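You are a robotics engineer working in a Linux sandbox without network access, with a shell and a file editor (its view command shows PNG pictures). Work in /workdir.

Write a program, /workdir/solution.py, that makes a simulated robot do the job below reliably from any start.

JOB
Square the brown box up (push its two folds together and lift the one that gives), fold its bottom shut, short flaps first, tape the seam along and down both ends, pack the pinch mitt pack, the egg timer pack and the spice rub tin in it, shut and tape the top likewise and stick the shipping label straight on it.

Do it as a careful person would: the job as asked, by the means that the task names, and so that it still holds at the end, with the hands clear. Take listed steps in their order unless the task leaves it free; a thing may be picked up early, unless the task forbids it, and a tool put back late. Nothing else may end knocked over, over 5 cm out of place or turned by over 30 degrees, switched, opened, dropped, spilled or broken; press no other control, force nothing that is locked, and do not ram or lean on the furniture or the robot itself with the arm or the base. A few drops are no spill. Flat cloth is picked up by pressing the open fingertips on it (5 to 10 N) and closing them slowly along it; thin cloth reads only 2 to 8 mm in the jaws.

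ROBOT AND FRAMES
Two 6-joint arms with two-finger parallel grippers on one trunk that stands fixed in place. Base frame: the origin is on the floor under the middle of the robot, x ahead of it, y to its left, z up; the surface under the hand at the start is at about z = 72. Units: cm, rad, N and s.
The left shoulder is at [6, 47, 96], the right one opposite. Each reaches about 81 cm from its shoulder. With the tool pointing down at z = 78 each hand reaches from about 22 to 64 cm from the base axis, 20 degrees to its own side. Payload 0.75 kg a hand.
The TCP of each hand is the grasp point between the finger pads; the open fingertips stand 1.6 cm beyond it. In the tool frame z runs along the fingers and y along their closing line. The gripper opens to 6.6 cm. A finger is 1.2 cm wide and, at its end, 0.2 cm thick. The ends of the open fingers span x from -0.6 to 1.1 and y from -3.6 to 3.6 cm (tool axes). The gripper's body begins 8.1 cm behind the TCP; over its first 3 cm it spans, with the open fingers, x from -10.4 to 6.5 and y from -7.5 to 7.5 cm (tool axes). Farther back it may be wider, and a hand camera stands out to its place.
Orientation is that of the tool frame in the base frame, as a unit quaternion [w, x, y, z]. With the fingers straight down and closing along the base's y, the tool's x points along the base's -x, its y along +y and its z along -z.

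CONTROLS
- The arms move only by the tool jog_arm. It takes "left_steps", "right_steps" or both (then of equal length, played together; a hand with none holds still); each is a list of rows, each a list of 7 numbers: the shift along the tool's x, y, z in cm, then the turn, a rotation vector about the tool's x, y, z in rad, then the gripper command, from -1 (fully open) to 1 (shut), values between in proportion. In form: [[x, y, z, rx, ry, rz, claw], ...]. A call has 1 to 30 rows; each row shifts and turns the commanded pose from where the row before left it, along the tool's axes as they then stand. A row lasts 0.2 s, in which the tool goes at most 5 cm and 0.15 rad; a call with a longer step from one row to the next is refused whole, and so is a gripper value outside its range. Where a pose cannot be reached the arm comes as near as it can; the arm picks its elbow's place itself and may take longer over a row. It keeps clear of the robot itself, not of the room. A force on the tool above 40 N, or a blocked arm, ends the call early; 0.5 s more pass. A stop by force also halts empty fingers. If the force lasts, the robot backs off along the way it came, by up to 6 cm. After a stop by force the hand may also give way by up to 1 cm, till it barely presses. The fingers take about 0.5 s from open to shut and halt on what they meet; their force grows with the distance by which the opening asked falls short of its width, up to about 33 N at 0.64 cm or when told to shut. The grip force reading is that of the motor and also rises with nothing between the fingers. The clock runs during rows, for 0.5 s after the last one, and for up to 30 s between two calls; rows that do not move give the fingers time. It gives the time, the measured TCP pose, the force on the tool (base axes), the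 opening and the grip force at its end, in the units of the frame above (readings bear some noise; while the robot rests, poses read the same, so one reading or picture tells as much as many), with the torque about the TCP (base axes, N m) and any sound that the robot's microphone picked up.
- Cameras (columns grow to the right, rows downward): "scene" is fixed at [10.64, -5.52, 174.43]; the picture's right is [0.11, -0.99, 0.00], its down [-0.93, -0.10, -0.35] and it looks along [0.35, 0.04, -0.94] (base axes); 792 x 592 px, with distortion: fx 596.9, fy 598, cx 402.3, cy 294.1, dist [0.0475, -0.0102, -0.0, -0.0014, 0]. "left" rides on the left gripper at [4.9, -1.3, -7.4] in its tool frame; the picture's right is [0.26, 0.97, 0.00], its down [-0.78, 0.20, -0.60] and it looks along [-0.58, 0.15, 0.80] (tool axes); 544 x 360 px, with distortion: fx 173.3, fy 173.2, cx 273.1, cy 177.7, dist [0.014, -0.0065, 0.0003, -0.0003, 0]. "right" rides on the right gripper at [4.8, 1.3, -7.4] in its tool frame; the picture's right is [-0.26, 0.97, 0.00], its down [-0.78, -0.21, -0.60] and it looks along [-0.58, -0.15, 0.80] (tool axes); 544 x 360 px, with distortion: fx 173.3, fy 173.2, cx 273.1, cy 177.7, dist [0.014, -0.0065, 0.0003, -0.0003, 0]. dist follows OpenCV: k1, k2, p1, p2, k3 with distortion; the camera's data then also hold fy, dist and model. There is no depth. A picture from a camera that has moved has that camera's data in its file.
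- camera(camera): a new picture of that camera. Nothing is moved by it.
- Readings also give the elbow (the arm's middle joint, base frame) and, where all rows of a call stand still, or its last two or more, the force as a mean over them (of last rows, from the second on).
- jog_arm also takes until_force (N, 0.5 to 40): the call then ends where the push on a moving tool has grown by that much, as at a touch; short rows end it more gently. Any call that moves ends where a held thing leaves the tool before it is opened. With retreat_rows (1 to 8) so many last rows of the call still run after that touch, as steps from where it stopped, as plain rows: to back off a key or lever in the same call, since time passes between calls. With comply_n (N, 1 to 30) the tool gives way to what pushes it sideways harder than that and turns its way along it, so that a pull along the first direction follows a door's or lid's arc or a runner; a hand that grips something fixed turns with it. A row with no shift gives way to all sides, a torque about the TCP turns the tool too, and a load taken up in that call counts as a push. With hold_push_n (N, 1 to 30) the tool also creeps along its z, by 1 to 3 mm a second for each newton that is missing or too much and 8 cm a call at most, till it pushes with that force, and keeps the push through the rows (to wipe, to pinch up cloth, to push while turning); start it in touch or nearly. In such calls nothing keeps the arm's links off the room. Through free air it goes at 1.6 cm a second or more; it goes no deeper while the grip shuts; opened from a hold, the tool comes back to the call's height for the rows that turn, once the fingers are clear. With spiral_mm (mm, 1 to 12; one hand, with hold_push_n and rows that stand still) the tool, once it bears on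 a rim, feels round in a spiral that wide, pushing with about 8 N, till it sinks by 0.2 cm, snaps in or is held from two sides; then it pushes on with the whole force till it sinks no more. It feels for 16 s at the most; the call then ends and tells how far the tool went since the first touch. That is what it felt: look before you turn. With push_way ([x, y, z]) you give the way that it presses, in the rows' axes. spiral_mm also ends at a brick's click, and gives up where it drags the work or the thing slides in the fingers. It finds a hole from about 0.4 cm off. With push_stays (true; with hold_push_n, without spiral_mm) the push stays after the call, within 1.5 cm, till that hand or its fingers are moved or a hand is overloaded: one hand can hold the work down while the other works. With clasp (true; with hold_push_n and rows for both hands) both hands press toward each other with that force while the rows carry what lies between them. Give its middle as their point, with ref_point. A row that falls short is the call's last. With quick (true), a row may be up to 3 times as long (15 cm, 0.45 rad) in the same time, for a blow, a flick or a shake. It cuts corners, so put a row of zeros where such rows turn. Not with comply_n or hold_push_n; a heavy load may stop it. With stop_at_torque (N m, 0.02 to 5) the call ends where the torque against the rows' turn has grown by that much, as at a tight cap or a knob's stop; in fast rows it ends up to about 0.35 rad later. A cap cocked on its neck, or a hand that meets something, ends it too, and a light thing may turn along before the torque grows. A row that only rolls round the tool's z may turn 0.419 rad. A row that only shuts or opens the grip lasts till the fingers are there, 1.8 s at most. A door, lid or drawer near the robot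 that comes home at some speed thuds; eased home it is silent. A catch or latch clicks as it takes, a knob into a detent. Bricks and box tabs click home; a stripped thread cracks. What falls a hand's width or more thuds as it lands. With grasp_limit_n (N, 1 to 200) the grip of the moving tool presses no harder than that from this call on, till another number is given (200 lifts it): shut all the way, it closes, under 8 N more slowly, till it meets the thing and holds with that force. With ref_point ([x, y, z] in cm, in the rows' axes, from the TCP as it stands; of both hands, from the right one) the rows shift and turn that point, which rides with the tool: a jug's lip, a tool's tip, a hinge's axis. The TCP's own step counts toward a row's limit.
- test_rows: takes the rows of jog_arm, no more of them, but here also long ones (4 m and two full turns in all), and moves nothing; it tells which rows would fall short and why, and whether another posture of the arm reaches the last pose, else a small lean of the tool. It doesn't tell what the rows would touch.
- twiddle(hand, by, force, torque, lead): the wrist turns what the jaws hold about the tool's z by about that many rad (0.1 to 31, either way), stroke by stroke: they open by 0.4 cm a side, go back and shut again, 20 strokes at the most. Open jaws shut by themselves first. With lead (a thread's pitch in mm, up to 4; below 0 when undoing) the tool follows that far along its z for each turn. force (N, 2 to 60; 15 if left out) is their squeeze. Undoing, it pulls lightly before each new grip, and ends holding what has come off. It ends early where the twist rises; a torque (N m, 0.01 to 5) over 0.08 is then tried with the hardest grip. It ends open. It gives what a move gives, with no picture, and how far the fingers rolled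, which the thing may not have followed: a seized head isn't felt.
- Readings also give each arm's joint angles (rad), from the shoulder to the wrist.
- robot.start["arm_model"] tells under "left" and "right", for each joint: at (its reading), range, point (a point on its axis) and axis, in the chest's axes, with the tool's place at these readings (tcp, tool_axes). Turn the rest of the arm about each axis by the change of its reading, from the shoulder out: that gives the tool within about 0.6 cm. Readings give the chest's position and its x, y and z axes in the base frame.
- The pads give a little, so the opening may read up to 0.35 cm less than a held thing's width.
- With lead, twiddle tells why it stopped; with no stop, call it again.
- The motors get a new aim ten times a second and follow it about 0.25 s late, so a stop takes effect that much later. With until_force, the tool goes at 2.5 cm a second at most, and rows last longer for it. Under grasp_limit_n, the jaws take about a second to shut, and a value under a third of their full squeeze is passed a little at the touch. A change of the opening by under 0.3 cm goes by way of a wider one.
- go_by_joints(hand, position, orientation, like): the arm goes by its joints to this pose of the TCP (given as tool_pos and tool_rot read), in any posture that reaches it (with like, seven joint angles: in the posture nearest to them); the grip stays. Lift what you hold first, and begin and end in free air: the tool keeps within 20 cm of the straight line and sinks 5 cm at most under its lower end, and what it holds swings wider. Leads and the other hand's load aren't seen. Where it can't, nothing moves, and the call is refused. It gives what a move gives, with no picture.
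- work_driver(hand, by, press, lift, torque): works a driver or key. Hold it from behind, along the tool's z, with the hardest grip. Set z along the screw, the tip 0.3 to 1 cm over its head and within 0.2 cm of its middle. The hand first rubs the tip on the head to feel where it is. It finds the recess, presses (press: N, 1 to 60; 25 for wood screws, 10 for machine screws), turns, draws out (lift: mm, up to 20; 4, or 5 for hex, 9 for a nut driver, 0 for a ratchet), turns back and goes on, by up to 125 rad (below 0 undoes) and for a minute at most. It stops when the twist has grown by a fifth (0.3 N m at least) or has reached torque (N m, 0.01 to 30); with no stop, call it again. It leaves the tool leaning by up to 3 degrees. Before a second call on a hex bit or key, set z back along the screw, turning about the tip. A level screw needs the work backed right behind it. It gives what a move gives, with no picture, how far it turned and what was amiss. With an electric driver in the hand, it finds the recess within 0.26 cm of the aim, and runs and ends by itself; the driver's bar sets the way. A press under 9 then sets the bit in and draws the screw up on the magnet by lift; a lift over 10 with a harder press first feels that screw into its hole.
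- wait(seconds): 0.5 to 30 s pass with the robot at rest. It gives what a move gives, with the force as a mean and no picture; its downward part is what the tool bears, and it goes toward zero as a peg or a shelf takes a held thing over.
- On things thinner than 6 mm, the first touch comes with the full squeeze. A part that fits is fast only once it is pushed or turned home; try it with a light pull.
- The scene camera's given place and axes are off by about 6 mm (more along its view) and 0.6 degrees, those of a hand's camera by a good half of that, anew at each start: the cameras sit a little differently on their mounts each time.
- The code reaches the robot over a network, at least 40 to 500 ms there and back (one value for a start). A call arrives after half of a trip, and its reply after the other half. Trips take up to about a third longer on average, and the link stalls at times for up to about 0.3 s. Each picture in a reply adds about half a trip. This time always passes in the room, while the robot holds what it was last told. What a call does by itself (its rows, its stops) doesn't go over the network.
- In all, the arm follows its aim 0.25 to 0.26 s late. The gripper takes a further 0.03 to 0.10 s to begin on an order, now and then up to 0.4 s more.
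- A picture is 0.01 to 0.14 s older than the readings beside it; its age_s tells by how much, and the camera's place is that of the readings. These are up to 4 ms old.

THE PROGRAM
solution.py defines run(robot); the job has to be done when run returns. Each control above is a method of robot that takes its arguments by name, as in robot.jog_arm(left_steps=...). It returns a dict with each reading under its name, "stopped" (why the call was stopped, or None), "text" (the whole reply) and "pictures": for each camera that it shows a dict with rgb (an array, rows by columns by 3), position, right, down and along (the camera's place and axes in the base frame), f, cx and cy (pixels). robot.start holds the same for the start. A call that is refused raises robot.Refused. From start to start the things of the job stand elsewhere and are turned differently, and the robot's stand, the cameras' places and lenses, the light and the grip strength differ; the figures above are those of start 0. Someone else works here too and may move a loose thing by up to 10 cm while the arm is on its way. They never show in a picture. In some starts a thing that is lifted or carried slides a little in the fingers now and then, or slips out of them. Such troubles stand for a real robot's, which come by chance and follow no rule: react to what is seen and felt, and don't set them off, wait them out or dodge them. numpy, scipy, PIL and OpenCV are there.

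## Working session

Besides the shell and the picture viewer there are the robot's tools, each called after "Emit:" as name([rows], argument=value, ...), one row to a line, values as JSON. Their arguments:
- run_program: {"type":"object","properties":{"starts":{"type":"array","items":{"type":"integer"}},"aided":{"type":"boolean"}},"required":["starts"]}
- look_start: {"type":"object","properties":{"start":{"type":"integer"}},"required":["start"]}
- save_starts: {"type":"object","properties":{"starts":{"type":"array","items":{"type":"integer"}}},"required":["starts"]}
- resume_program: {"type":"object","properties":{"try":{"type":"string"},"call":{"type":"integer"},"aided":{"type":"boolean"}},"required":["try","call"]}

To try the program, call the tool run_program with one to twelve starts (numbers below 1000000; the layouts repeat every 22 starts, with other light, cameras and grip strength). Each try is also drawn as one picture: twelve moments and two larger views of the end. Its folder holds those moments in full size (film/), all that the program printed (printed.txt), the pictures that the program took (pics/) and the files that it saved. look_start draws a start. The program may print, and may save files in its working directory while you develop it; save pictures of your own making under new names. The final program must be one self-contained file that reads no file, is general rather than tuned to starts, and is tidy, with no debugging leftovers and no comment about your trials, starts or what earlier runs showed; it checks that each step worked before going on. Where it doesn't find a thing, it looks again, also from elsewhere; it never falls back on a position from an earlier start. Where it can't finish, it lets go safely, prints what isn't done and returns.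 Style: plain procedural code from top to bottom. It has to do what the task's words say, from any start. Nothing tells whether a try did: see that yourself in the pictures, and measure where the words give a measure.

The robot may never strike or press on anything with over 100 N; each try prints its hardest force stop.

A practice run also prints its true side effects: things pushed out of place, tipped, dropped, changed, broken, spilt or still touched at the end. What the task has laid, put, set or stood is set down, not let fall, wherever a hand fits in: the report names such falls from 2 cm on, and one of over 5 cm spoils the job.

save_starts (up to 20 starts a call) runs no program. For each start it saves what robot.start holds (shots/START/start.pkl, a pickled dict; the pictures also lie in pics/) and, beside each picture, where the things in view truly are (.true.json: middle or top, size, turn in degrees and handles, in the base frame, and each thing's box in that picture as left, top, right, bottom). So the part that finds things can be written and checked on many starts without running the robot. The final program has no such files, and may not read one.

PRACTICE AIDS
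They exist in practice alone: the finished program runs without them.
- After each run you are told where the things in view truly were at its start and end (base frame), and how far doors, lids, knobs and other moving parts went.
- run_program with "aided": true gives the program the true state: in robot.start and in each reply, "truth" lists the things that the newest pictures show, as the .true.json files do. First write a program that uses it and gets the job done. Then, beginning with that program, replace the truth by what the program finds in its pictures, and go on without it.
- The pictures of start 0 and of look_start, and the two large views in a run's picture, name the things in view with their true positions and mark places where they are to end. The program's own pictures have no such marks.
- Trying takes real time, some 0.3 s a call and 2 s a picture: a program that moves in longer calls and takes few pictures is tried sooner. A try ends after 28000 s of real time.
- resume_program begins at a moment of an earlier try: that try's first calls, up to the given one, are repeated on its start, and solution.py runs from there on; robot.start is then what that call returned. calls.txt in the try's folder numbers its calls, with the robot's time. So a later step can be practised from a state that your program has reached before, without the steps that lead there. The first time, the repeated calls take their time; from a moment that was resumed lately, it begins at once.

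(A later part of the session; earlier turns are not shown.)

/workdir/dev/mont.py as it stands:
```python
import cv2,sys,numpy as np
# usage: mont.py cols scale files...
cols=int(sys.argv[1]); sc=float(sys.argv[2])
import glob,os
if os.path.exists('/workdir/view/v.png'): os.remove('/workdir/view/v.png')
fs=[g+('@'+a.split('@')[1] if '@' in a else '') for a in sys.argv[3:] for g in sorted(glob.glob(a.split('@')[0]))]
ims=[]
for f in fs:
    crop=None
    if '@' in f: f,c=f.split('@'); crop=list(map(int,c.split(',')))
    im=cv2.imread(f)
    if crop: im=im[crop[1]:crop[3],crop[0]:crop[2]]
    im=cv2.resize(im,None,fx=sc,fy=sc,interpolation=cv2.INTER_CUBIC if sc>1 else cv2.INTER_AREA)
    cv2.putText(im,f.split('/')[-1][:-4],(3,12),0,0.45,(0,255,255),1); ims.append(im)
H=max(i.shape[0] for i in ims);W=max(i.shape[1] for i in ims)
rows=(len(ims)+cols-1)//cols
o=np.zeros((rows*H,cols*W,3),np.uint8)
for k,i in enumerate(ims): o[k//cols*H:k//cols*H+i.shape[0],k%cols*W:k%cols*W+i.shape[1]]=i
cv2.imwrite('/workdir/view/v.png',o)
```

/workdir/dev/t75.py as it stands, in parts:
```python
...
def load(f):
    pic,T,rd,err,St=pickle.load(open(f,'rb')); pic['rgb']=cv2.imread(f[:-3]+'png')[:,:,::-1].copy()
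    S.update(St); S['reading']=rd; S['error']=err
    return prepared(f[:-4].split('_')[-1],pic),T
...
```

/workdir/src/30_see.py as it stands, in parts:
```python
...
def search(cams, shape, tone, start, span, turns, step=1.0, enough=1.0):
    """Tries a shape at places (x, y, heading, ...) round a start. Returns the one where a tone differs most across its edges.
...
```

```bash
cd /workdir && cat src/70_label.py && dev/R 092 100 | grep -v step | cut -c1-200
```

```text
# ---------------------------------------------------------------- the label

def label_grasp(point, heading, style):
    """The tool pose that pinches the near end of a label at a point, one finger above it and one below."""
    swing, side = style
    return at_tip(point, rz(heading) @ ry(np.radians(22)) @ frame(rz(np.radians(swing))[:, 0], UP * side))


def peeling_way(place, style):
    R, middle = standing(place, LABEL_HEIGHT)
    pinch = label_grasp(middle - R[:, 0] * 4.0, place[2], style)
    pulls = ((0, 0), (3, 1), (7, 3), (14, 8))
    return [shifted(pinch, -pinch[1][:, 2] * 5)] + [shifted(pinch, UP * up - R[:, 0] * back) for back, up in pulls]


def label_spot(side):
    """The middle of the label on the right (-1) or the left (1) flap."""
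    middle, _, across = box_axes(S['box'])
    return middle + across * side * 3.7 + UP * (RIMS['upright'] + 0.1)


def laying_way(side, style):
    """Tool poses that lower the label's held end while its far end rests on the box."""
    along = box_axes(S['box'])[1]
    return [label_grasp(label_spot(side) + along * (5.7 - np.sqrt(10.1 ** 2 - h * h)) + UP * h, S['box'][2], style)
            for h in (7, 6, 5, 4, 3, 2, 1, 0.6)]


def take_label():
    """Pinches the label's free end with the left hand, peels it off the feeder and holds it over the box."""
    park('right')
    place = look_for('label', 'left', find_label, S['label'], 12)
    note_label(place)
    styles = [(swing, side) for swing in (-30, -38, -45, -20, -53) for side in (1, -1)]
    style, q = choose('left', lambda style: peeling_way(place, style) + laying_way(0, style), styles, ['label', 'box'], 2.6)
    way = peeling_way(place, style)
    travel('left', q, 2.6)
    settle('left')
    check_unmoved('label feeder', feeder_shape, dim, place, ['left'], -0.1)
    move(left=way[1], step=0.8)
    settle('left')
    set_grip('left', 0)
    move(left=way[2:4], step=0.5)
    move(left=way[4], step=1)
    side = -1 if ease('left', laying_way(-1, style))[0] > 0.3 else 1
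    move(left=laying_way(side, style)[0], step=2)
    _, along, across = box_axes(S['box'])
    patch = V(*[tip('left') + along * a + across * b - UP * 0.45 * a for a in range(1, 8) for b in range(-2, 3)])
    cam = watch('right', label_spot(side) + UP * 3, 20, -90)
    white = np.mean(sample((1 - CARD(cam)).astype(np.float32) * bright(cam), project(cam, patch)))
    note('   label in hand', white, gap('left'))
    if white < 0.35:
        raise Trouble('the label is not in the hand')
    p, R = aim('left')
    S['held']['left'], S['label side'], S['label style'] = (patch - p) @ R, side, style


def stick_label():
    """Lays the label along the box and presses it on with the right hand."""
    if S['goes']:
        find_box((S['box'], S['stance']))
    spot, (_, along, across) = label_spot(S['label side']), box_axes(S['box'])

    def dab(ahead, height):
        return at_tip(spot + along * ahead + UP * height, frame(leaning(across, 25), along))

    def stuck(place):
        return drawn(LABEL_EDGES, *standing(place, spot[2] - TABLE))

    if 'left' in S['held']:
        way = laying_way(S['label side'], S['label style'])
        travel('left', way[0])
        check_box_unmoved()
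        settle('left')
        forget_load('left')
        move(left=way[1:], step=0.4)
    travel('right', dab(2.5, 5), 2.4)
    settle('right')
    press_down('right', dab(2.5, 0), 7)
    if gap('left') < 0.5:
        set_grip('left', 1.0)
        move(left=shifted(aim('left'), -along * 4 + UP * 0.8), step=0.3)
        move(left=shifted(aim('left'), -along * 2 + across * 16 + UP * 8), step=1.5)
    park('left')
    for last, ahead in ((2.5, 0), (0, -3.4), (-3.4, 3.4)):
        move(right=[dab(last, 2), dab(ahead, 2)], step=1)
        press_down('right', dab(ahead, 0), 7)
    move(right=dab(3.4, 8), step=1)
    cams = [watch('right', spot, 18, -90), look('scene')]
    place, match = refined(cams, stuck, bright, search(cams, stuck, bright, V(*spot[:2], S['box'][2]), 4, turns(24, 4), 0.5))
    told('label', place, match, contrast(cams, stuck(place), bright), *(place[:2] - spot[:2]), np.degrees(place[2] - S['box'][2]))
    if match < 0.5 or abs(place[2] - S['box'][2]) > np.radians(8):
        raise Trouble('the label is not straight on the box')
092_start100: END call 723 t1578 cpu 74 | The box is packed, taped and labelled. | rips end seam end end seam end  | [ 1. 0.13 -0.14 0.47 -1.07] 
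092_start101: END call 702 t1555 cpu 67 | The box is packed, taped and labelled. | rips end seam end end seam end  | [ 1.01 0.16 -0.17 -0.03 -0.07] 
092_start102: END call 792 t1869 cpu 81 | The box is packed, taped and labelled. | rips end seam end end seam end end seam end  | [1. 0.16 0.04 0.08 0.34] 
092_start103: END call 896 t2222 cpu 88 | Trouble: the box slides away from the tape gun | rips end seam end end seam end seam end seam  | [1. 0.42] 
092_start105: END call 733 t1820 cpu 74 | Not done: peel the label off; stick the label on | rips end seam end end seam end  | [0.65 0.32] 
092_start106: END call 120 t269 cpu 20 | Not done: square the box up; stand the box upside down; fold | rips  | [1.02 0.53] 
092_start108: END call 769 t1958 cpu 97 | The box is packed, taped and labelled. | rips end seam end end seam end  | [ 1. 0.31 0.03 0.66 -0.61] 
092_start109: END call 681 t1504 cpu 67 | The box is packed, taped and labelled. | rips end seam end end seam end  | [ 1.01 0.25 -0.08 0.29 0.7 ] 
092_start90: END call 721 t1789 cpu 68 | The box is packed, taped and labelled. | rips end seam end end end seam end  | [ 1.02 0.21 -0.01 0.09 0.26] 
092_start91: END call 684 t1650 cpu 68 | The box is packed, taped and labelled. | rips end seam end end seam end  | [ 1. 0.13 -0.56 0.35 0.11] 
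092_start92: END call 720 t1661 cpu 70 | The box is packed, taped and labelled. | rips end seam end end seam end  | [ 1. 0.13 -0.11 0.13 0.67] 
092_start93: END call 713 t1550 cpu 69 | The box is packed, taped and labelled. | rips end seam end end seam end  | [1.01 0.15 0.09 0.59 0.28] 
```

```bash
cd /workdir && cat src/30_see.py
```

```text
# ---------------------------------------------------------------- cameras

FINGER_PARTS = (((0.1, 0, 1.7), (1.5, 0.3, 1.7), (3.0, 0, -4.3), (2.9, 1.6, -4.3), (-1.4, 0, -5.5), (-0.5, 0, -6.6)),
                ((3.6, 0, -5.0), (3.3, 2.2, -4.5), (3.4, 2.4, -6.0), (3.0, 0, -6.7), (-0.5, 0, -6.7), (2.8, 2.0, -6.9)))
WARM_WHITE = V(1.025, 1, 0.955)


def project(cam, points):
    d = np.asarray(points, float) - cam['position']
    z = np.maximum(d @ cam['along'], 0.05)
    x, y = np.clip(d @ cam['right'] / z, -6, 6), np.clip(d @ cam['down'] / z, -6, 6)
    k1, k2, p1, p2 = cam['dist'][:4]
    r2 = np.minimum(x * x + y * y, 3.8)
    radial = 1 + k1 * r2 + k2 * r2 * r2
    return np.stack([cam['cx'] + cam['f'] * (x * radial + 2 * p1 * x * y + p2 * (r2 + 2 * x * x)),
                     cam['cy'] + cam['fy'] * (y * radial + p1 * (r2 + 2 * y * y) + 2 * p2 * x * y)], -1)


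def sample(image, pixels):
    pixels = np.asarray(pixels, np.float32)
    if pixels.ndim == 2:
        return sample(image, pixels[None])[0]
    return cv2.remap(image, pixels[..., 0], pixels[..., 1], cv2.INTER_LINEAR)


def nudged(cam, by):
    """The camera shifted by by[:3] and turned by by[3:] about its pivot (for a hand, the TCP)."""
    R = rot(by[3:6])
    return dict(cam, position=cam['pivot'] + by[:3] + R @ (cam['position'] - cam['pivot']),
                right=R @ cam['right'], down=R @ cam['down'], along=R @ cam['along'])


def hand_error(hand, q, error):
    """The shift and turn from a hand camera's given pose to its real one."""
    (p0, R0), (p, R) = forward(hand, q), true_pose(hand, q, error)
    return np.r_[p + R @ error[12:15] - p0, rotvec(R @ rot(error[15:18]) @ R0.T)]


def arm_balls(hand):
    """Middles and radii of balls that cover an arm."""
    elbow, wrist, p, R = arm_points(hand, joints(hand))
    links = ((shoulder(hand), elbow, 4.5), (elbow, wrist, 3.8), (wrist, p - R[:, 2] * 12, 3.8),
             (p + R @ V(0, -6, -9.5), p + R @ V(0, 6, -9.5), 3.2), (p + R @ V(5, 0, -9), p + R @ V(-8, 0, -12.5), 3.6))
    balls = [(a + (b - a) * t, radius) for a, b, radius in links for t in np.linspace(0, 1, 9)]
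    return balls + [(p + R @ V(0.3, side * (gap(hand) / 2 + t), 1 - 8 * t), 0.9 + 2 * t)
                    for side in (-1, 1) for t in np.linspace(0, 1, 8)]


def without_cast(name, cam):
    """A smoothed picture without the colour cast that the white table has shown in this camera so far."""
    soft = cv2.GaussianBlur(cam['rgb'].astype(np.float32), (0, 0), 0.7)
    spots = V(*[(x, y, TABLE) for x in range(25, 60, 2) for y in range(-50, 40, 2)])
    pixels = project(cam, spots)
    colours = sample(soft, pixels)[(sample(cam['free'], pixels) > 0.5) & ((spots - cam['position']) @ cam['along'] > 3)]
    if len(colours) > 100:
        table = colours[(colours[:, 2] > 0.65 * np.percentile(colours[:, 2], 90)) & (colours.max(1) < 248)] + 1
        if len(table) > 20:
            S['casts'][name].append(np.median(table / table[:, 1:2], 0) / WARM_WHITE)
    cast = np.median(S['casts'][name] or [np.ones(3)], 0)
    return np.minimum(soft / cast, 255 / cast.max()).astype(np.float32)


def prepared(name, picture):
    """A picture with its colour planes, what the arms leave free of it, and its corrected camera."""
    cam = {key: picture[key] for key in ('rgb', 'position', 'right', 'down', 'along', 'f', 'fy', 'cx', 'cy', 'dist')}
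    free = np.ones(cam['rgb'].shape[:2], np.uint8)
    for middle, radius in [ball for hand in HANDS if hand != name for ball in arm_balls(hand)]:
        depth = (middle - cam['position']) @ cam['along']
        if depth > radius:
            cv2.circle(free, project(cam, middle).astype(int).tolist(), int(cam['f'] * radius / depth), 0, -1)
    if name == 'scene':
        cam['pivot'], correction = cam['position'], S['error']['scene']
    else:
        p, R = read_pose(name)
        for side in (-1, 1):
            for part in FINGER_PARTS:
                corners = (V(*part) + V(0, gap(name) / 2, 0)) * V(1, side, 1) @ R.T + p
                cv2.fillConvexPoly(free, cv2.convexHull(project(cam, corners).astype(np.int32)), 0)
        cam.update(pivot=p, joints=joints(name))
        correction = hand_error(name, cam['joints'], S['error'][name])
    cam['free'] = cv2.erode(free, np.ones((7, 7), np.uint8), borderValue=0).astype(np.float32)
    cam['soft'] = without_cast(name, cam)
    cam['hsv'] = cv2.cvtColor(cam['soft'] / 255, cv2.COLOR_RGB2HSV)
    return dict(nudged(cam, correction), name=name, given=cam, pivot=cam['pivot'] + correction[:3])


def look(name):
    return prepared(name, S['robot'].camera(camera=name)['pictures'][name])


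def bearing(hand, point):
    """The heading (degrees) from a point to a hand's shoulder."""
    return np.degrees(np.arctan2(*(shoulder(hand) - point)[1::-1]))


def watch(hand, target, distance=24, heading=None, rises=(65, 50, 80, 35), sides=(1, -1)):
    """Takes a hand to where its camera sees a point well, if it can from this heading (degrees), and takes a picture."""
    if heading is None:
        heading = bearing(hand, target)

    def way(style):
        swing, rise, side = style
        back = rz(np.radians(heading + swing))[:, 0]
        z = leaning(-back, 90 - rise)
        return [(target - z * distance, frame(z, side * np.cross(UP, back)) @ ry(0.27))]

    styles = itertools.product((0, 25, -25, 50, -50, 90, -90, 180), rises, sides)
    travel(hand, best_option(hand, way, styles, (), 6.6)[2], 6.6)
    S['watcher'] = hand
    return look(hand)


def coloured(hues, pale, dark=0.08, glare=0.0):
    """A function that tells for each pixel how well it has a hue in this range and is neither paler nor darker.

    Bright pixels may be paler by so much glare.
    """
    def tone(cam):
        h, s, v = np.moveaxis(cam['hsv'], -1, 0)
        return ((h - hues[0]) % 360 <= (hues[1] - hues[0]) % 360) * np.clip((s + glare * v - pale) / 0.1, 0, 1) * (v > dark)
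    return tone


def bright(cam):
    return np.clip(np.log(cam['hsv'][..., 2] + 0.02) / 1.6 + 1, 0, 1)


def dim(cam):
    return 1 - bright(cam)


RED, BLUE, GREEN = coloured((340, 19), 0.18), coloured((185, 230), 0.18, glare=0.1), coloured((68, 160), 0.17, glare=0.13)
CARD, LIT_CARD, ORANGE = coloured((20, 52), 0.19, 0.16), coloured((20, 52), 0.19, 0.45), coloured((20, 45), 0.5, 0.2)


def edge_points(edges, spacing=0.6):
    """Points along edges (start, end, further directions), with each one's tangent and those directions."""
    rows = []
    for a, b, *directions in edges:
        a, b = V(*a), V(*b)
        n = max(1, round(np.linalg.norm(b - a) / spacing))
        rows += [(a + (b - a) * t, unit(b - a), *directions) for t in (np.arange(n) + 0.5) / n]
    return np.array(rows).transpose(1, 0, 2)


def rectangle(x0, x1, y0, y1):
    return V((x0, y0, 0), (x1, y0, 0), (x1, y1, 0), (x0, y1, 0))


def circle(middle, radius):
    return V(*[(middle[0] + radius * cosd(a), middle[1] + radius * sind(a), 0) for a in range(0, 360, 15)])


def prism(ring, low, high, spacing=0.6):
    """An upright convex solid: its edge points with the normals of the faces that meet there, and its planes."""
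    following = np.roll(ring, -1, 0)
    sides = [unit(np.cross(b - a, UP)) for a, b in zip(ring, following)]
    edges = []
    for i, (a, b) in enumerate(zip(ring, following)):
        edges += [(a + UP * low, b + UP * low, sides[i], -UP), (a + UP * high, b + UP * high, sides[i], UP),
                  (a + UP * low, a + UP * high, sides[i - 1], sides[i])]
    return edge_points(edges, spacing), V(*sides, UP, -UP), np.r_[(sides * ring).sum(1), high, -low]


def cuboid(size, spacing=0.6):
    return prism(rectangle(-size[0] / 2, size[0] / 2, -size[1] / 2, size[1] / 2), 0, size[2], spacing)


def sideways(cam, points, tangents, outward):
    """Unit steps outward from an edge, square to the line of sight."""
    step = np.cross(points - cam['position'], tangents)
    return step * (np.sign((step * outward).sum(1)) / (np.linalg.norm(step, axis=1) + 1e-9))[:, None]


def pierced(part, origin, ways, farthest):
    """Which of the rays from an origin meet a placed solid within so many times their length."""
    (_, normals, levels), R, at = part
    normals = normals @ np.linalg.inv(R)
    speed = ways @ normals.T + 1e-12
    meets = (levels - normals @ (origin - at)) / speed
    enters, leaves = np.where(speed < 0, meets, 0).max(1), np.where(speed > 0, meets, np.inf).min(1)
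    return enters < np.minimum(leaves, farthest)


def outline(parts, screens=()):
    """The shape of placed solids (solid, axes, place) of one colour: their joint outline, where no screen hides it."""
    points = np.vstack([solid[0][0] @ R.T + at for solid, R, at in parts])
    tangents, first, second = np.concatenate([solid[0][1:] @ R.T for solid, R, _ in parts], 1)

    def seen_by(cam):
        view = points - cam['position']
        seen = (first * view).sum(1) * (second * view).sum(1) < 0
        beside = view + 0.4 * sideways(cam, points, tangents, first + second)
        for part in parts:
            seen &= ~pierced(part, cam['position'], beside, np.inf)
        for part in screens:
            seen &= ~pierced(part, cam['position'], view, 0.99)
        return seen

    return points, tangents, first + second, seen_by


def rim(solid, R, at):
    """The shape of those top edges of a placed solid whose side faces a camera sees."""
    points, tangents, sides, _ = solid[0][:, solid[0][3, :, 2] == 1] @ R.T
    points = points + at
    return points, tangents, R[:, 2] - sides, lambda cam: (sides * (points - cam['position'])).sum(1) < -2


def joined(*shapes):
    return (*[np.vstack(group) for group in list(zip(*shapes))[:3]], lambda cam: np.hstack([shape[3](cam) for shape in shapes]))


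def drawn(edges, R, at):
    """The shape of placed edges that are never hidden."""
    points, tangents, outward = edges @ R.T
    return points + at, tangents, outward, lambda cam: np.ones(len(points), bool)


def ring_edges(ring):
    return [(a, b, unit(np.cross(b - a, UP))) for a, b in zip(ring, np.roll(ring, -1, 0))]


def search(cams, shape, tone, start, span, turns, step=1.0, enough=1.0):
    """Tries a shape at places (x, y, heading, ...) round a start. Returns the one where a tone differs most across its edges.

    No edge counts for more than a difference that is enough.
    """
    xs, ys = (np.arange(-np.ceil(half / step), np.ceil(half / step) + 1) * step for half in np.broadcast_to(span, 2))
    shifts = V(*[(x, y, 0) for x in xs for y in ys])
    images = [np.dstack([tone(cam), cam['free']]).astype(np.float32) for cam in cams]
    best = (-np.inf, None)
    for by in turns:
        numbers = start + np.eye(len(start))[2] * by
        points, tangents, outward, seen_by = shape(numbers)
        score = -1e-4 * np.linalg.norm(shifts, axis=1)
        for cam, image in zip(cams, images):
            use = np.flatnonzero(seen_by(cam) & ((points - cam['position']) @ cam['along'] > 2))
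            use = use[::max(1, round(len(use) / 50))]
            if len(use):
                out = sideways(cam, points[use], tangents[use], outward[use]) * step * 0.8
                inner, outer = (sample(image, project(cam, shifts[:, None] + points[use] + side)) for side in (-out, out))
                score = score + (np.clip(inner[..., 0] - outer[..., 0], -enough, enough) * inner[..., 1] * outer[..., 1]).mean(1)
        numbers[:2] += shifts[score.argmax(), :2]
        best = max(best, (score.max(), numbers), key=lambda entry: entry[0])
    return best[1]


def contrast(cams, shape, tone, step=0.6):
    """How much more of a tone there is inside a shape's edges than outside, where they show; 0 if too little shows."""
    points, tangents, outward, seen_by = shape
    total = weight = 0.0
    for cam in cams:
        image, out = np.dstack([tone(cam), cam['free']]).astype(np.float32), sideways(cam, points, tangents, outward) * step
        inner, outer = (sample(image, project(cam, points + side)) for side in (-out, out))
        shows = inner[:, 1] * outer[:, 1] / max(1, seen_by(cam).sum()) * seen_by(cam)
        total, weight = total + shows @ (inner[:, 0] - outer[:, 0]), weight + shows.sum()
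    return total / max(weight, 0.4)


def find_edges(cam, points, tangents, outward, reach, inside, free):
    """Beside each projected point, the nearest strong edge that has the right colour on its inner side."""
    centre = project(cam, points)
    along = project(cam, points + 0.1 * tangents) - centre
    normal = np.stack([along[:, 1], -along[:, 0]], 1) / (np.linalg.norm(along, axis=1)[:, None] + 1e-9)
    normal *= np.sign(((project(cam, points + 0.1 * outward) - centre) * normal).sum(1) + 1e-9)[:, None]
    offsets = np.linspace(-reach, reach, int(min(8 * reach, 80)) + 1)
    line = centre[:, None] + offsets[None, :, None] * normal[:, None]
    step = 0.7 * normal[:, None]
    strength = np.linalg.norm(sample(cam['soft'], line + step) - sample(cam['soft'], line - step), axis=2)
    score = np.minimum(strength, 54 + 0.1 * strength) * np.exp(-0.5 * (offsets / reach) ** 2)
    score *= sample(inside, line - 2.5 * normal[:, None]) * sample(free, line)
    best = score.argmax(1)
    return line[np.arange(len(best)), best], normal, score.max(1) > 12, sample(free, centre) > 0.5


def fit_edges(cams, shape, start, spread, inside, reaches, slack=(0.25, 0.006)):
    """Fits a shape's numbers, and a small error of each camera, to the edges in the pictures.

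    shape(numbers) gives edge points, tangents and outward directions, and a function that tells which of
    them a camera can see. Returns the numbers, the cameras' errors, the count and the share of the
    visible points that lie on an edge, and the information matrix.
    """
    n = len(start)
    x0 = np.r_[start, np.zeros(6 * len(cams))]
    weight = 1 / np.r_[spread, np.tile(np.repeat(slack, 3), len(cams))]
    masks, x = [(inside(cam).astype(np.float32), cam['free']) for cam in cams], x0.copy()

    def posed(x):
        return [nudged(cam, x[n + 6 * i:n + 6 * i + 6]) for i, cam in enumerate(cams)]

    for reach in reaches:
        points, tangents, outward, seen_by = shape(x[:n])
        found, visible = [], 0
        for cam, mask in zip(posed(x), masks):
            target, normal, good, free = find_edges(cam, points, tangents, outward, reach, *mask)
            seen = seen_by(cam) & ((points - cam['position']) @ cam['along'] > 2)
            found.append((good & seen, target[good & seen], normal[good & seen]))
            visible += (seen & free).sum()

        def misses(x):
            points = shape(x[:n])[0]
            return np.concatenate([((project(cam, points[use]) - target) * normal).sum(1)
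                                   for cam, (use, target, normal) in zip(posed(x), found)])

        scale = max(0.5, reach / 4)
        miss = misses(x)
        J = np.column_stack([(misses(x + 1e-4 * e) - miss) / 1e-4 for e in np.eye(len(x))])
        dx = np.zeros(len(x))
        for _ in range(8):
            w = 1 / (1 + ((miss + J @ dx) / scale) ** 2) / (2 * scale) ** 2
            information = J.T @ (J * w[:, None]) + np.diag(weight ** 2)
            dx = -np.linalg.solve(information, J.T @ (w * miss) + weight ** 2 * (x - x0))
        x = x + dx
    hits = int((np.abs(misses(x)) < 1.0).sum())
    return x[:n], x[n:].reshape(-1, 6), hits, hits / max(visible, 1), information
```

```bash
cd /workdir && for d in runs/08[5-9]_start* runs/09[0-3]_start*; do l=$(grep -h 'saw .* label' $d/log.txt 2>/dev/null | tail -1); if grep -q '^=== 17' $d/log.txt 2>/dev/null && grep -q 'label in hand' $d/log.txt; then echo "$(basename $d) $(echo $l | sed -E 's/ +/ /g' | cut -c1-130)"; fi; done; cat src/35_things.py | sed -n 1,176p | grep -n "LABEL\|def " 
```

```text
085_start45 saw [731] label [41.7 -9.96 3.84] ERR [ 0.4 -0.36 -0.16] [1.03 0.18 0.29 0.17 1.49]
085_start48 saw [711] label [ 40.43 -10.29 3.6 ] ERR [ 0.03 -0.79 -0.4 ] [ 1. 0.17 -0.07 0.04 1.52]
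085_start49 saw [857] label [ 40.91 -18.19 0.92] ERR [ 0.21 -0.29 -0.08] [ 1. 0.13 -0.33 -0.15 0.46]
085_start52 saw [673] label [40.69 -9.68 2.28] ERR [-0.21 0.22 0.28] [ 0.99 0.18 -0.31 -0.03 0.28]
085_start53 saw [692] label [ 40.96 -10.32 3.72] ERR [-0.34 -0.22 -0.28] [1. 0.29 0.34 0.22 0.5 ]
085_start55 saw [701] label [40.97 -9.72 2.16] ERR [-0.13 0.18 0.16] [ 1. 0.23 0. 0.28 -0.03]
085_start59 saw [711] label [ 41.01 -17.89 1.69] ERR [-0.39 -0.19 -0.31] [ 1. 0.18 -0.21 0. 0.36]
085_start63 saw [664] label [ 40.68 -10. 2.32] ERR [-0.22 -0.2 -0.68] [ 1. 0.24 -0.43 0.22 0.52]
085_start64 saw [734] label [ 40.49 -12.01 3.64] ERR [ 0.09 -0.21 -0.36] [ 1. 0.36 -0.01 -0.12 -2.6 ]
085_start65 saw [847] label [ 40.11 -10.58 1.84] ERR [ 0.11 -0.38 -0.16] [ 1.01 0.18 -0.04 -0.1 0.3 ]
086_start66 saw [674] label [ 40.44 -10.35 2.1 ] ERR [ 0.64 -0.35 0.1 ] [ 1.01 0.21 -0.12 0. 0.36]
086_start68 saw [789] label [41.07 -9.83 1.28] ERR [-0.33 0.27 0.28] [1.01 0.15 0.05 0.25 0.4 ]
086_start69 saw [690] label [ 41.28 -10.26 2.71] ERR [ 0.08 -0.36 -0.29] [ 1.01 0.23 0.21 -0.22 0.39]
086_start71 saw [843] label [ 40.91 -17.8 2.65] ERR [ 0.21 -0.6 -0.35] [ 0.96 0.11 -0.32 0.08 0.74]
086_start72 saw [675] label [ 41.31 -17.3 0.97] ERR [ 0.01 0.3 -0.03] [ 1.01 0.14 -0.08 0.23 0.48]
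086_start73 saw [688] label [40.78 -9.84 2.76] ERR [ 0.18 0.26 -0.24] [1.01 0.19 0.05 0.48 1.61]
086_start76 saw [689] label [ 41.14 -17.51 2.75] ERR [ 0.04 0.09 -0.25] [1.01 0.15 0.14 0.5 0.84]
086_start78 saw [816] label [40.36 -9.65 5.01] ERR [-0.04 0.45 0.01] [ 1. 0.21 -0. 0.45 3.76]
086_start79 saw [709] label [ 40.34 -10.6 2.5 ] ERR [-0.06 -0.3 -0.5 ] [ 0.83 0.21 -0.41 -0.18 0.5 ]
086_start83 saw [774] label [ 41.02 -10.21 0.13] ERR [ 0.22 0.29 -0.87] [ 0.99 0.15 -0.09 -0.26 -1.45]
086_start86 saw [860] label [ 40.9 -13.12 4.81] ERR [-0.5 -0.12 -0.19] [ 1. 0.32 0.27 0.13 -0.6 ]
092_start100 saw [720] label [41.28 -9.88 0.73] ERR [-0.32 0.12 0.73] [ 1. 0.13 -0.14 0.47 -1.07]
092_start101 saw [699] label [ 41.08 -17.77 2.48] ERR [ 0.18 -0.07 0.48] [ 1.01 0.16 -0.17 -0.03 -0.07]
092_start102 saw [789] label [ 41.05 -17.63 1.55] ERR [-0.25 0.57 -0.45] [1. 0.16 0.04 0.08 0.34]
092_start108 saw [766] label [ 40.31 -12.71 3.99] ERR [ 0.21 0.09 -0.01] [ 1. 0.31 0.03 0.66 -0.61]
092_start109 saw [678] label [ 40.08 -10.46 4.32] ERR [-0.32 -0.26 -0.68] [ 1.01 0.25 -0.08 0.29 0.7 ]
092_start90 saw [718] label [ 41.31 -10.24 1.8 ] ERR [-0.59 -0.24 -0.2 ] [ 1.02 0.21 -0.01 0.09 0.26]
092_start91 saw [681] label [ 40.53 -16.89 1.99] ERR [ 0.43 0.71 -0.01] [ 1. 0.13 -0.56 0.35 0.11]
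092_start92 saw [717] label [ 40.01 -10.61 2.05] ERR [-0.19 -0.21 0.05] [ 1. 0.13 -0.11 0.13 0.67]
092_start93 saw [710] label [ 41.15 -17.44 2.5 ] ERR [ 0.05 -0.14 -0.5 ] [1.01 0.15 0.09 0.59 0.28]
093_start103 saw [724] label [ 40.52 -10.04 5.74] ERR [-0.98 0.46 -0.26] [ 1. 0.25 -0.11 0.27 3.67]
10:TRAY, LABEL_HEIGHT = V(17, 29, 0.8), 7.55
12:LABEL_EDGES = edge_points(ring_edges(rectangle(-5.7, 5.7, -3.8, 3.8)), 0.4)
26:def standing(place, height=0.0):
31:def thing_shape(name, creases=True, lid=True):
32:    def shape(place):
40:def tray_shape(place):
44:def label_shape(place):
45:    return drawn(LABEL_EDGES, *standing(place, LABEL_HEIGHT))
48:def feeder_shape(place):
51:    backed = LABEL_EDGES[:, LABEL_EDGES[0, :, 0] > -2] * V(1, 1, -1)[:, None, None]
52:    return joined(outline([(FEEDER_SOLID, R, at)]), drawn(backed, R, at + UP * LABEL_HEIGHT))
55:def leaflet_axes(place):
59:def leaflet_shape(place):
63:def gun_shape(place):
68:def turns(most, step):
73:def refined(cams, shape, tone, start, spread=(1, 1, 0.1), around=0.0):
81:def find_thing(cams, near, span, name):
96:def find_tray(cams, near, span):
102:def find_label(cams, near, span):
109:def find_gun(cams, near, span):
115:def find_leaflet(cams, near, span):
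122:def look_for(what, hand, find, near, span, *more, distance=22):
135:def hover_over(what, hand, approach, find, place, *more):
150:def check_unmoved(what, shape, tone, place, cameras=(*HANDS, 'scene'), least=0.3):
160:def note_thing(name, place):
165:def note_gun(place):
172:def note_label(place):
```

```bash
cd /workdir && for r in 086_start78 093_start103 085_start64 092_start92; do dev/L ${r%_*} ${r#*start} 16 17 150 | head -14; ls runs/$r/*_right.png | tail -2; done
```

```text
=== 16 peel the label off go 0 call 776 t1796 cpu 71
 saw [779] label [63.72 13.5 12.79] ERR [0.12 0.3 -0.21] [0.98 0.39] 
 choose left (np.float64(0.69), (-30, 1))
 saw [783] label [63.46 13.49 12.35] ERR [-0.14 0.29 -0.65] [0.97 0.48] 
 label in hand 0.9317077 0.03
=== 17 stick the label on go 0 call 790 t1828 cpu 72
 unmoved box 0.85 0.85 [0 0 0]
 press right 0.34 [-4 -6 19]
 press right 0.29 [-4 -5 17]
 press right 0.28 [-0 -2 18]
 press right 0.27 [-3 -4 17]
 saw [816] label [40.36 -9.65 5.01] ERR [-0.04 0.45 0.01] [1 0.21 -0 0.45 3.76] 
END call 819 t1894 cpu 72
runs/086_start78/0794_right.png
runs/086_start78/0815_right.png
=== 16 peel the label off go 0 call 684 t1684 cpu 5
 saw [687] label [63.65 11.42 -0.19] ERR [-1.05 0.42 -0.19] [0.98 0.37] 
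 choose left (np.float64(0.69), (-30, 1))
 unmoved label feeder 0.19 0.26 [-1.2 0 0.1]
 label in hand 0.9391329 0.02
=== 17 stick the label on go 0 call 698 t1720 cpu 6
 unmoved box 0.91 0.91 [0 0 0]
 press right -0.03 [-2 -3 12]
 press right -0.06 [-4 -4 11]
 press right -0.03 [-2 -4 12]
 press right -0.07 [-6 -5 12]
 saw [724] label [40.52 -10.04 5.74] ERR [-0.98 0.46 -0.26] [1 0.25 -0.11 0.27 3.67] 
END call 727 t1790 cpu 7
runs/093_start103/0702_right.png
runs/093_start103/0723_right.png
=== 16 peel the label off go 0 call 694 t1521 cpu 68
 saw [697] label [53.34 2.53 11.45] ERR [-0.46 0.43 0.45] [0.99 0.38] 
 choose left (np.float64(0.66), (-38, 1))
 saw [701] label [53.02 2.22 12.37] ERR [-0.78 0.12 1.37] [0.95 0.51] 
 label in hand 0.9003288 0.02
=== 17 stick the label on go 0 call 708 t1553 cpu 68
 unmoved box 0.86 0.86 [0 0 0]
 press right 0.34 [1 -1 17]
 press right 0.27 [-2 -3 16]
 press right 0.26 [0 -2 16]
 press right 0.26 [-2 -3 16]
 saw [734] label [40.49 -12.01 3.64] ERR [0.09 -0.21 -0.36] [1 0.36 -0.01 -0.12 -2.6 ] 
END call 737 t1614 cpu 69
runs/085_start64/0712_right.png
runs/085_start64/0733_right.png
=== 16 peel the label off go 0 call 672 t1556 cpu 67
 saw [675] label [65.23 20.02 15.77] ERR [-0.37 -0.08 -0.23] [0.98 0.43] 
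 choose left (np.float64(0.69), (-30, 1))
 saw [681] label [64.94 18.88 65.88] ERR [-0.66 -1.22 -40.12] [0.57 0.18] 
 label in hand 0.94506484 0.0
=== 17 stick the label on go 0 call 690 t1593 cpu 68
 unmoved box 0.8 0.8 [0 0 0]
 press right -0.04 [-1 -3 14]
 press right -0.05 [-0 -2 14]
 press right -0.11 [2 -2 14]
 press right -0.05 [-1 -3 13]
 saw [717] label [40.01 -10.61 2.05] ERR [-0.19 -0.21 0.05] [1 0.13 -0.11 0.13 0.67] 
END call 720 t1661 cpu 70
runs/092_start92/0694_right.png
runs/092_start92/0716_right.png
```

```bash
cd /workdir && ls runs/086_start78/079*_right.png runs/086_start78/078*_right.png runs/093_start103/069*_right.png runs/085_start64/070*_right.png runs/092_start92/068*_right.png runs/092_start92/069*right.png 2>/dev/null; python3 dev/mont.py 2 2 runs/086_start78/0790_right.png@110,30,430,300 runs/093_start103/0698_right.png@110,30,430,300 runs/085_start64/0708_right.png@110,30,430,300 runs/092_start92/0690_right.png@110,30,430,300
```

```text
runs/085_start64/0708_right.png
runs/086_start78/0790_right.png
runs/086_start78/0794_right.png
runs/092_start92/0690_right.png
runs/092_start92/0694_right.png
runs/093_start103/0698_right.png
```

View /workdir/view/v.png

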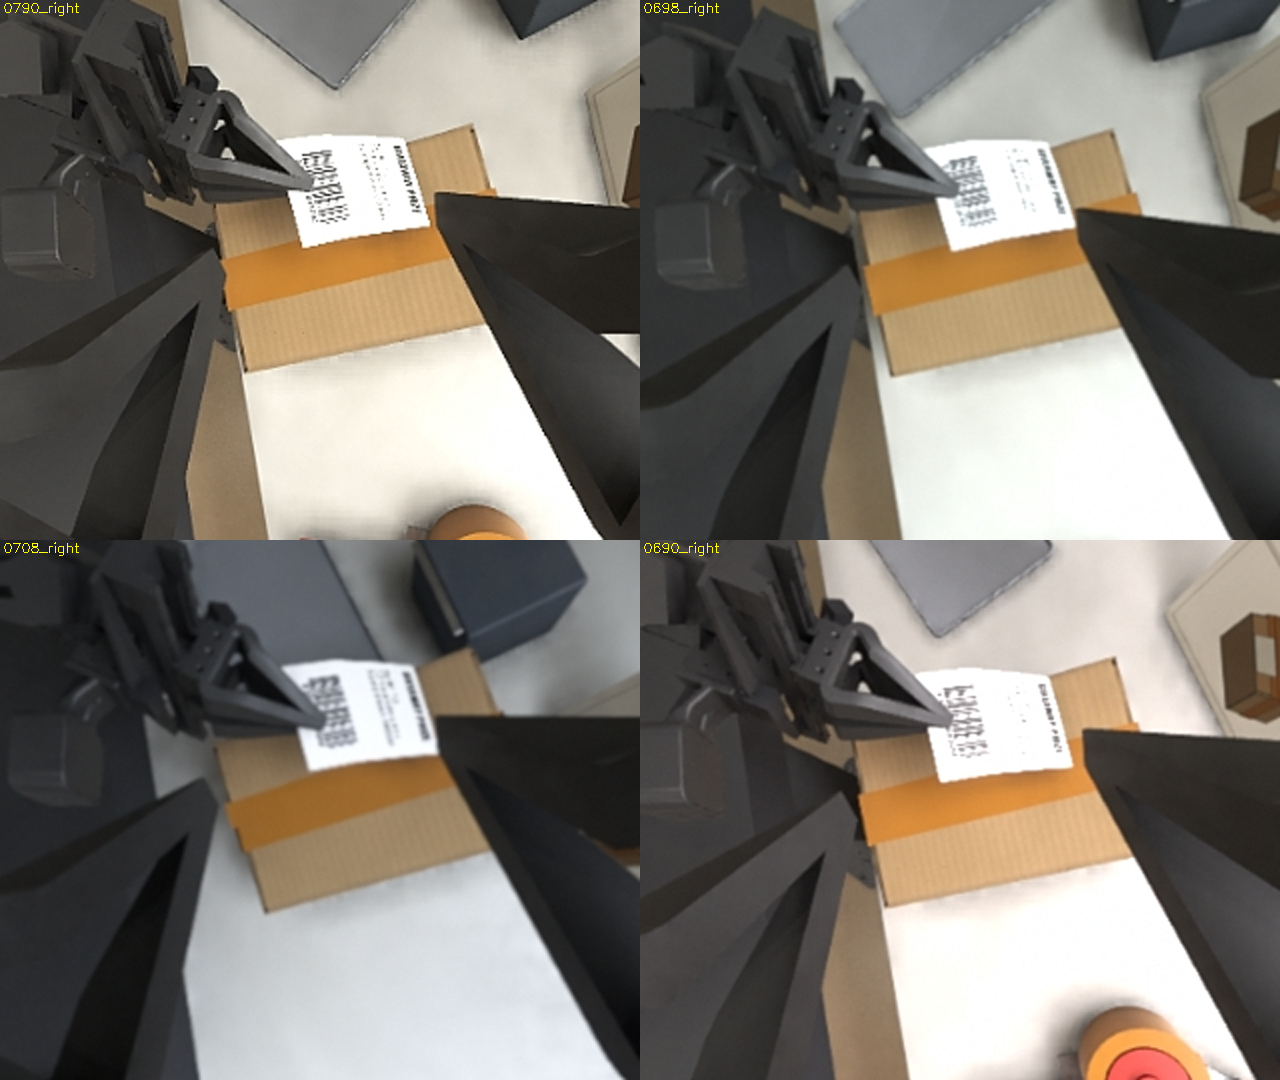

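```bash
cd /workdir && cat dev/load.py | head -40; cat > dev/t96.py <<'E'
import re,glob,sys,pickle,numpy as np
np.set_printoptions(precision=2,suppress=True,linewidth=170)
for d in sorted(f for r in sys.argv[1:] for f in glob.glob('runs/%s_start*/log.txt'%r)):
    t=open(d).read()
    m=re.search(r'=== 17 stick the label on go 0 call (\d+)',t); e=re.findall(r'saw \[(\d+)\] label',t)
    if not m: continue
    out=[]
    for f in sorted(glob.glob(d[:-7]+'0*_*.pkl')):
        n=int(f.split('/')[-1][:4])
        if n<int(m[1]): continue
        pic,T,rd,err,S=pickle.load(open(f,'rb'))
        l=T.get('shipping label'); b=T.get('brown box')
        if l and b: out.append('%d: %.1f t%s'%(n-int(m[1]),(l['yaw']-b['yaw']+45)%90-45,l.get('tilt')))
    print(d.split('/')[1],out)
E
python3 dev/t96.py 085 086 092 093
```

```text
import glob,pickle,json,sys,time
for f in sorted(glob.glob('/workdir/src/*.py')): exec(compile(open(f).read(),f,'exec'))
np.set_printoptions(precision=2, suppress=True, linewidth=170)
def TT(st):
    T={}
    for s in (st,(st+22)%44):
        if s>39: continue
        for c in ('left','right','scene'):
            for t in json.load(open(f'/workdir/shots/{s}/pics/000_{c}.true.json'))['things']: T.setdefault(t['name'],t)
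    return T
class FakeRobot: pass
S['casts']={'left':[],'right':[],'scene':[]}
def fake(st):
    r=FakeRobot(); r.start=pickle.load(open(f'/workdir/shots/{st}/start.pkl','rb')); S.clear(); begin(r); return r
def shot(path):
    pic,T,rd,err,se=pickle.load(open(path,'rb'))
    if isinstance(se,dict): S.update(se); pic['rgb']=cv2.imread(path[:-3]+'png')[:,:,::-1].copy()
    S.update(reading=rd,error=err)
    if 'scene' not in err: err['scene']=se if se is not None else np.zeros(6)
    return prepared(path.split('_')[-1][:-4],pic),T
def rectify(cam,origin,a,b,ar,br,k=30):
    u,v=np.meshgrid(np.arange(ar[0],ar[1],1/k),np.arange(br[1],br[0],-1/k))
    im=cv2.remap(cam['rgb'],*[np.ascontiguousarray(x) for x in np.moveaxis(project(cam,origin+u[...,None]*a+v[...,None]*b).astype(np.float32),-1,0)],cv2.INTER_CUBIC)[:,:,::-1].copy()
    for x in range(int(np.ceil(ar[0])),int(ar[1])+1):
        for y in range(int(np.ceil(br[0])),int(br[1])+1):
            cv2.circle(im,(int((x-ar[0])*k),int((br[1]-y)*k)),2 if x%5==0 and y%5==0 else 1,(255,255,0) if x%5==0 or y%5==0 else (0,200,0),-1)
        if x%5==0: cv2.putText(im,str(x),(int((x-ar[0])*k),12),0,0.45,(255,0,0))
    for y in range(int(np.ceil(br[0])),int(br[1])+1):
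        if y%5==0: cv2.putText(im,str(y),(0,int((br[1]-y)*k)),0,0.45,(255,0,0))
    return im
def note(*a): pass
def told(*a): pass
def true_flat(T):
    if 'brown box' in T: b=T['brown box']; return V(*b['centre'][:2],np.radians(b['yaw']))
    scene=prepared('scene',S['robot'].start['pictures']['scene'])
    return fit_edges([scene], flat_shape, search_flat(scene), (3, 3, 0.1), card_mask, (12, 8, 5, 3, 2))[0]
def true_room(T):
    for n in SIZES:
        t=T[n]; note_thing(n,V(*t['centre'][:2],np.radians(t['yaw']),72.4))
    if 'prize tray' in T:
085_start45 ['0: 2.0 t37', '3: 2.0 t37', '4: 2.0 t37', '5: 2.0 t37', '27: 2.0 t0', '28: 2.0 t0']
085_start48 ['0: 1.0 t37', '3: 1.0 t37', '4: 1.0 t37', '5: 1.0 t37', '25: 2.0 t0', '26: 2.0 t0']
085_start49 ['0: 0.0 t37', '3: 0.0 t37', '4: 0.0 t37', '5: 0.0 t37', '25: 0.0 t0', '26: 0.0 t0']
085_start52 ['0: 0.0 t37', '3: 0.0 t37', '4: 0.0 t37', '5: 0.0 t37', '25: 0.0 t0', '26: 0.0 t0']
085_start53 ['0: 1.0 t37', '3: 1.0 t37', '4: 1.0 t37', '5: 1.0 t37', '25: 1.0 t0', '26: 1.0 t0']
085_start55 ['0: 1.0 t37', '3: 1.0 t37', '4: 1.0 t37', '5: 1.0 t37', '27: 0.0 t0', '28: 0.0 t0']
085_start59 ['0: 1.0 t37', '3: 1.0 t37', '4: 1.0 t37', '5: 1.0 t37', '26: 1.0 t0', '27: 1.0 t0']
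085_start63 ['0: 0.0 t37', '3: 1.0 t37', '4: 1.0 t37', '5: 1.0 t37', '23: 1.0 t0', '24: 1.0 t0']
085_start64 ['0: -2.0 t36', '3: -2.0 t36', '4: -2.0 t36', '5: -2.0 t36', '25: -1.0 t0', '26: -1.0 t0']
085_start65 ['0: 1.0 t37', '3: 1.0 t37', '4: 1.0 t37', '5: 1.0 t37', '26: 1.0 t0', '27: 1.0 t0']
086_start66 ['0: 0.0 t37', '3: 0.0 t37', '4: 0.0 t37', '5: 0.0 t37', '24: 0.0 t0', '25: 0.0 t0']
086_start68 ['0: 0.0 t36', '3: 0.0 t36', '4: 0.0 t36', '5: 0.0 t36', '25: 1.0 t0', '26: 1.0 t0']
086_start69 ['0: 1.0 t37', '3: 1.0 t37', '4: 1.0 t37', '5: 1.0 t37', '25: 1.0 t0', '26: 1.0 t0']
086_start71 ['0: 0.0 t37', '3: 0.0 t37', '4: 0.0 t37', '5: 0.0 t37', '26: 1.0 t0', '27: 1.0 t0']
086_start72 ['0: 0.0 t37', '3: 0.0 t37', '4: 0.0 t37', '5: 0.0 t37', '23: 1.0 t0', '24: 1.0 t0']
086_start73 ['0: 2.0 t37', '3: 2.0 t37', '4: 2.0 t37', '5: 2.0 t37', '26: 2.0 t0', '27: 2.0 t0']
086_start76 ['0: 0.0 t37', '3: 0.0 t37', '4: 0.0 t37', '5: 0.0 t37', '25: 1.0 t0', '26: 1.0 t0']
086_start78 ['0: 3.0 t37', '3: 3.0 t37', '4: 3.0 t37', '5: 3.0 t37', '25: 3.0 t0', '26: 3.0 t0']
086_start79 ['0: 1.0 t37', '3: 0.0 t37', '4: 0.0 t37', '5: 0.0 t37', '26: 1.0 t0', '27: 1.0 t0']
086_start83 ['0: -1.0 t37', '3: -1.0 t37', '4: -1.0 t37', '5: -1.0 t37', '25: 0.0 t0', '26: 0.0 t0']
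086_start86 ['0: -1.0 t37', '3: -1.0 t37', '4: -1.0 t37', '5: -1.0 t37', '25: 0.0 t0', '26: 0.0 t0']
092_start100 ['0: -1.0 t37', '3: -1.0 t37', '4: -1.0 t37', '5: -1.0 t37', '24: -1.0 t0', '25: -1.0 t0']
092_start101 ['0: 0.0 t37', '3: 0.0 t37', '4: 0.0 t37', '5: 0.0 t37', '25: 0.0 t0', '26: 0.0 t0']
092_start102 ['0: 0.0 t37', '3: 0.0 t37', '4: 0.0 t37', '5: 0.0 t37', '26: 1.0 t0', '27: 1.0 t0']
092_start108 ['0: 0.0 t37', '3: 0.0 t37', '4: 0.0 t37', '5: 0.0 t37', '25: 0.0 t0', '26: 0.0 t0']
092_start109 ['0: 1.0 t37', '3: 1.0 t37', '4: 1.0 t37', '5: 1.0 t37', '24: 1.0 t0', '25: 1.0 t0']
092_start90 ['0: 1.0 t36', '3: 1.0 t36', '4: 1.0 t36', '5: 1.0 t36', '24: 1.0 t0', '25: 1.0 t0']
092_start91 ['0: 0.0 t37', '3: 0.0 t37', '4: 0.0 t37', '5: 0.0 t37', '24: 0.0 t0', '25: 0.0 t0']
092_start92 ['0: 1.0 t37', '3: 1.0 t37', '4: 1.0 t37', '5: 1.0 t37', '26: 1.0 t0', '27: 1.0 t0']
092_start93 ['0: 1.0 t37', '3: 1.0 t37', '4: 1.0 t37', '5: 1.0 t37', '27: 1.0 t0', '28: 1.0 t0']
093_start103 ['0: 4.0 t37', '3: 4.0 t37', '4: 4.0 t37', '5: 4.0 t37', '25: 4.0 t0', '26: 4.0 t0']
```

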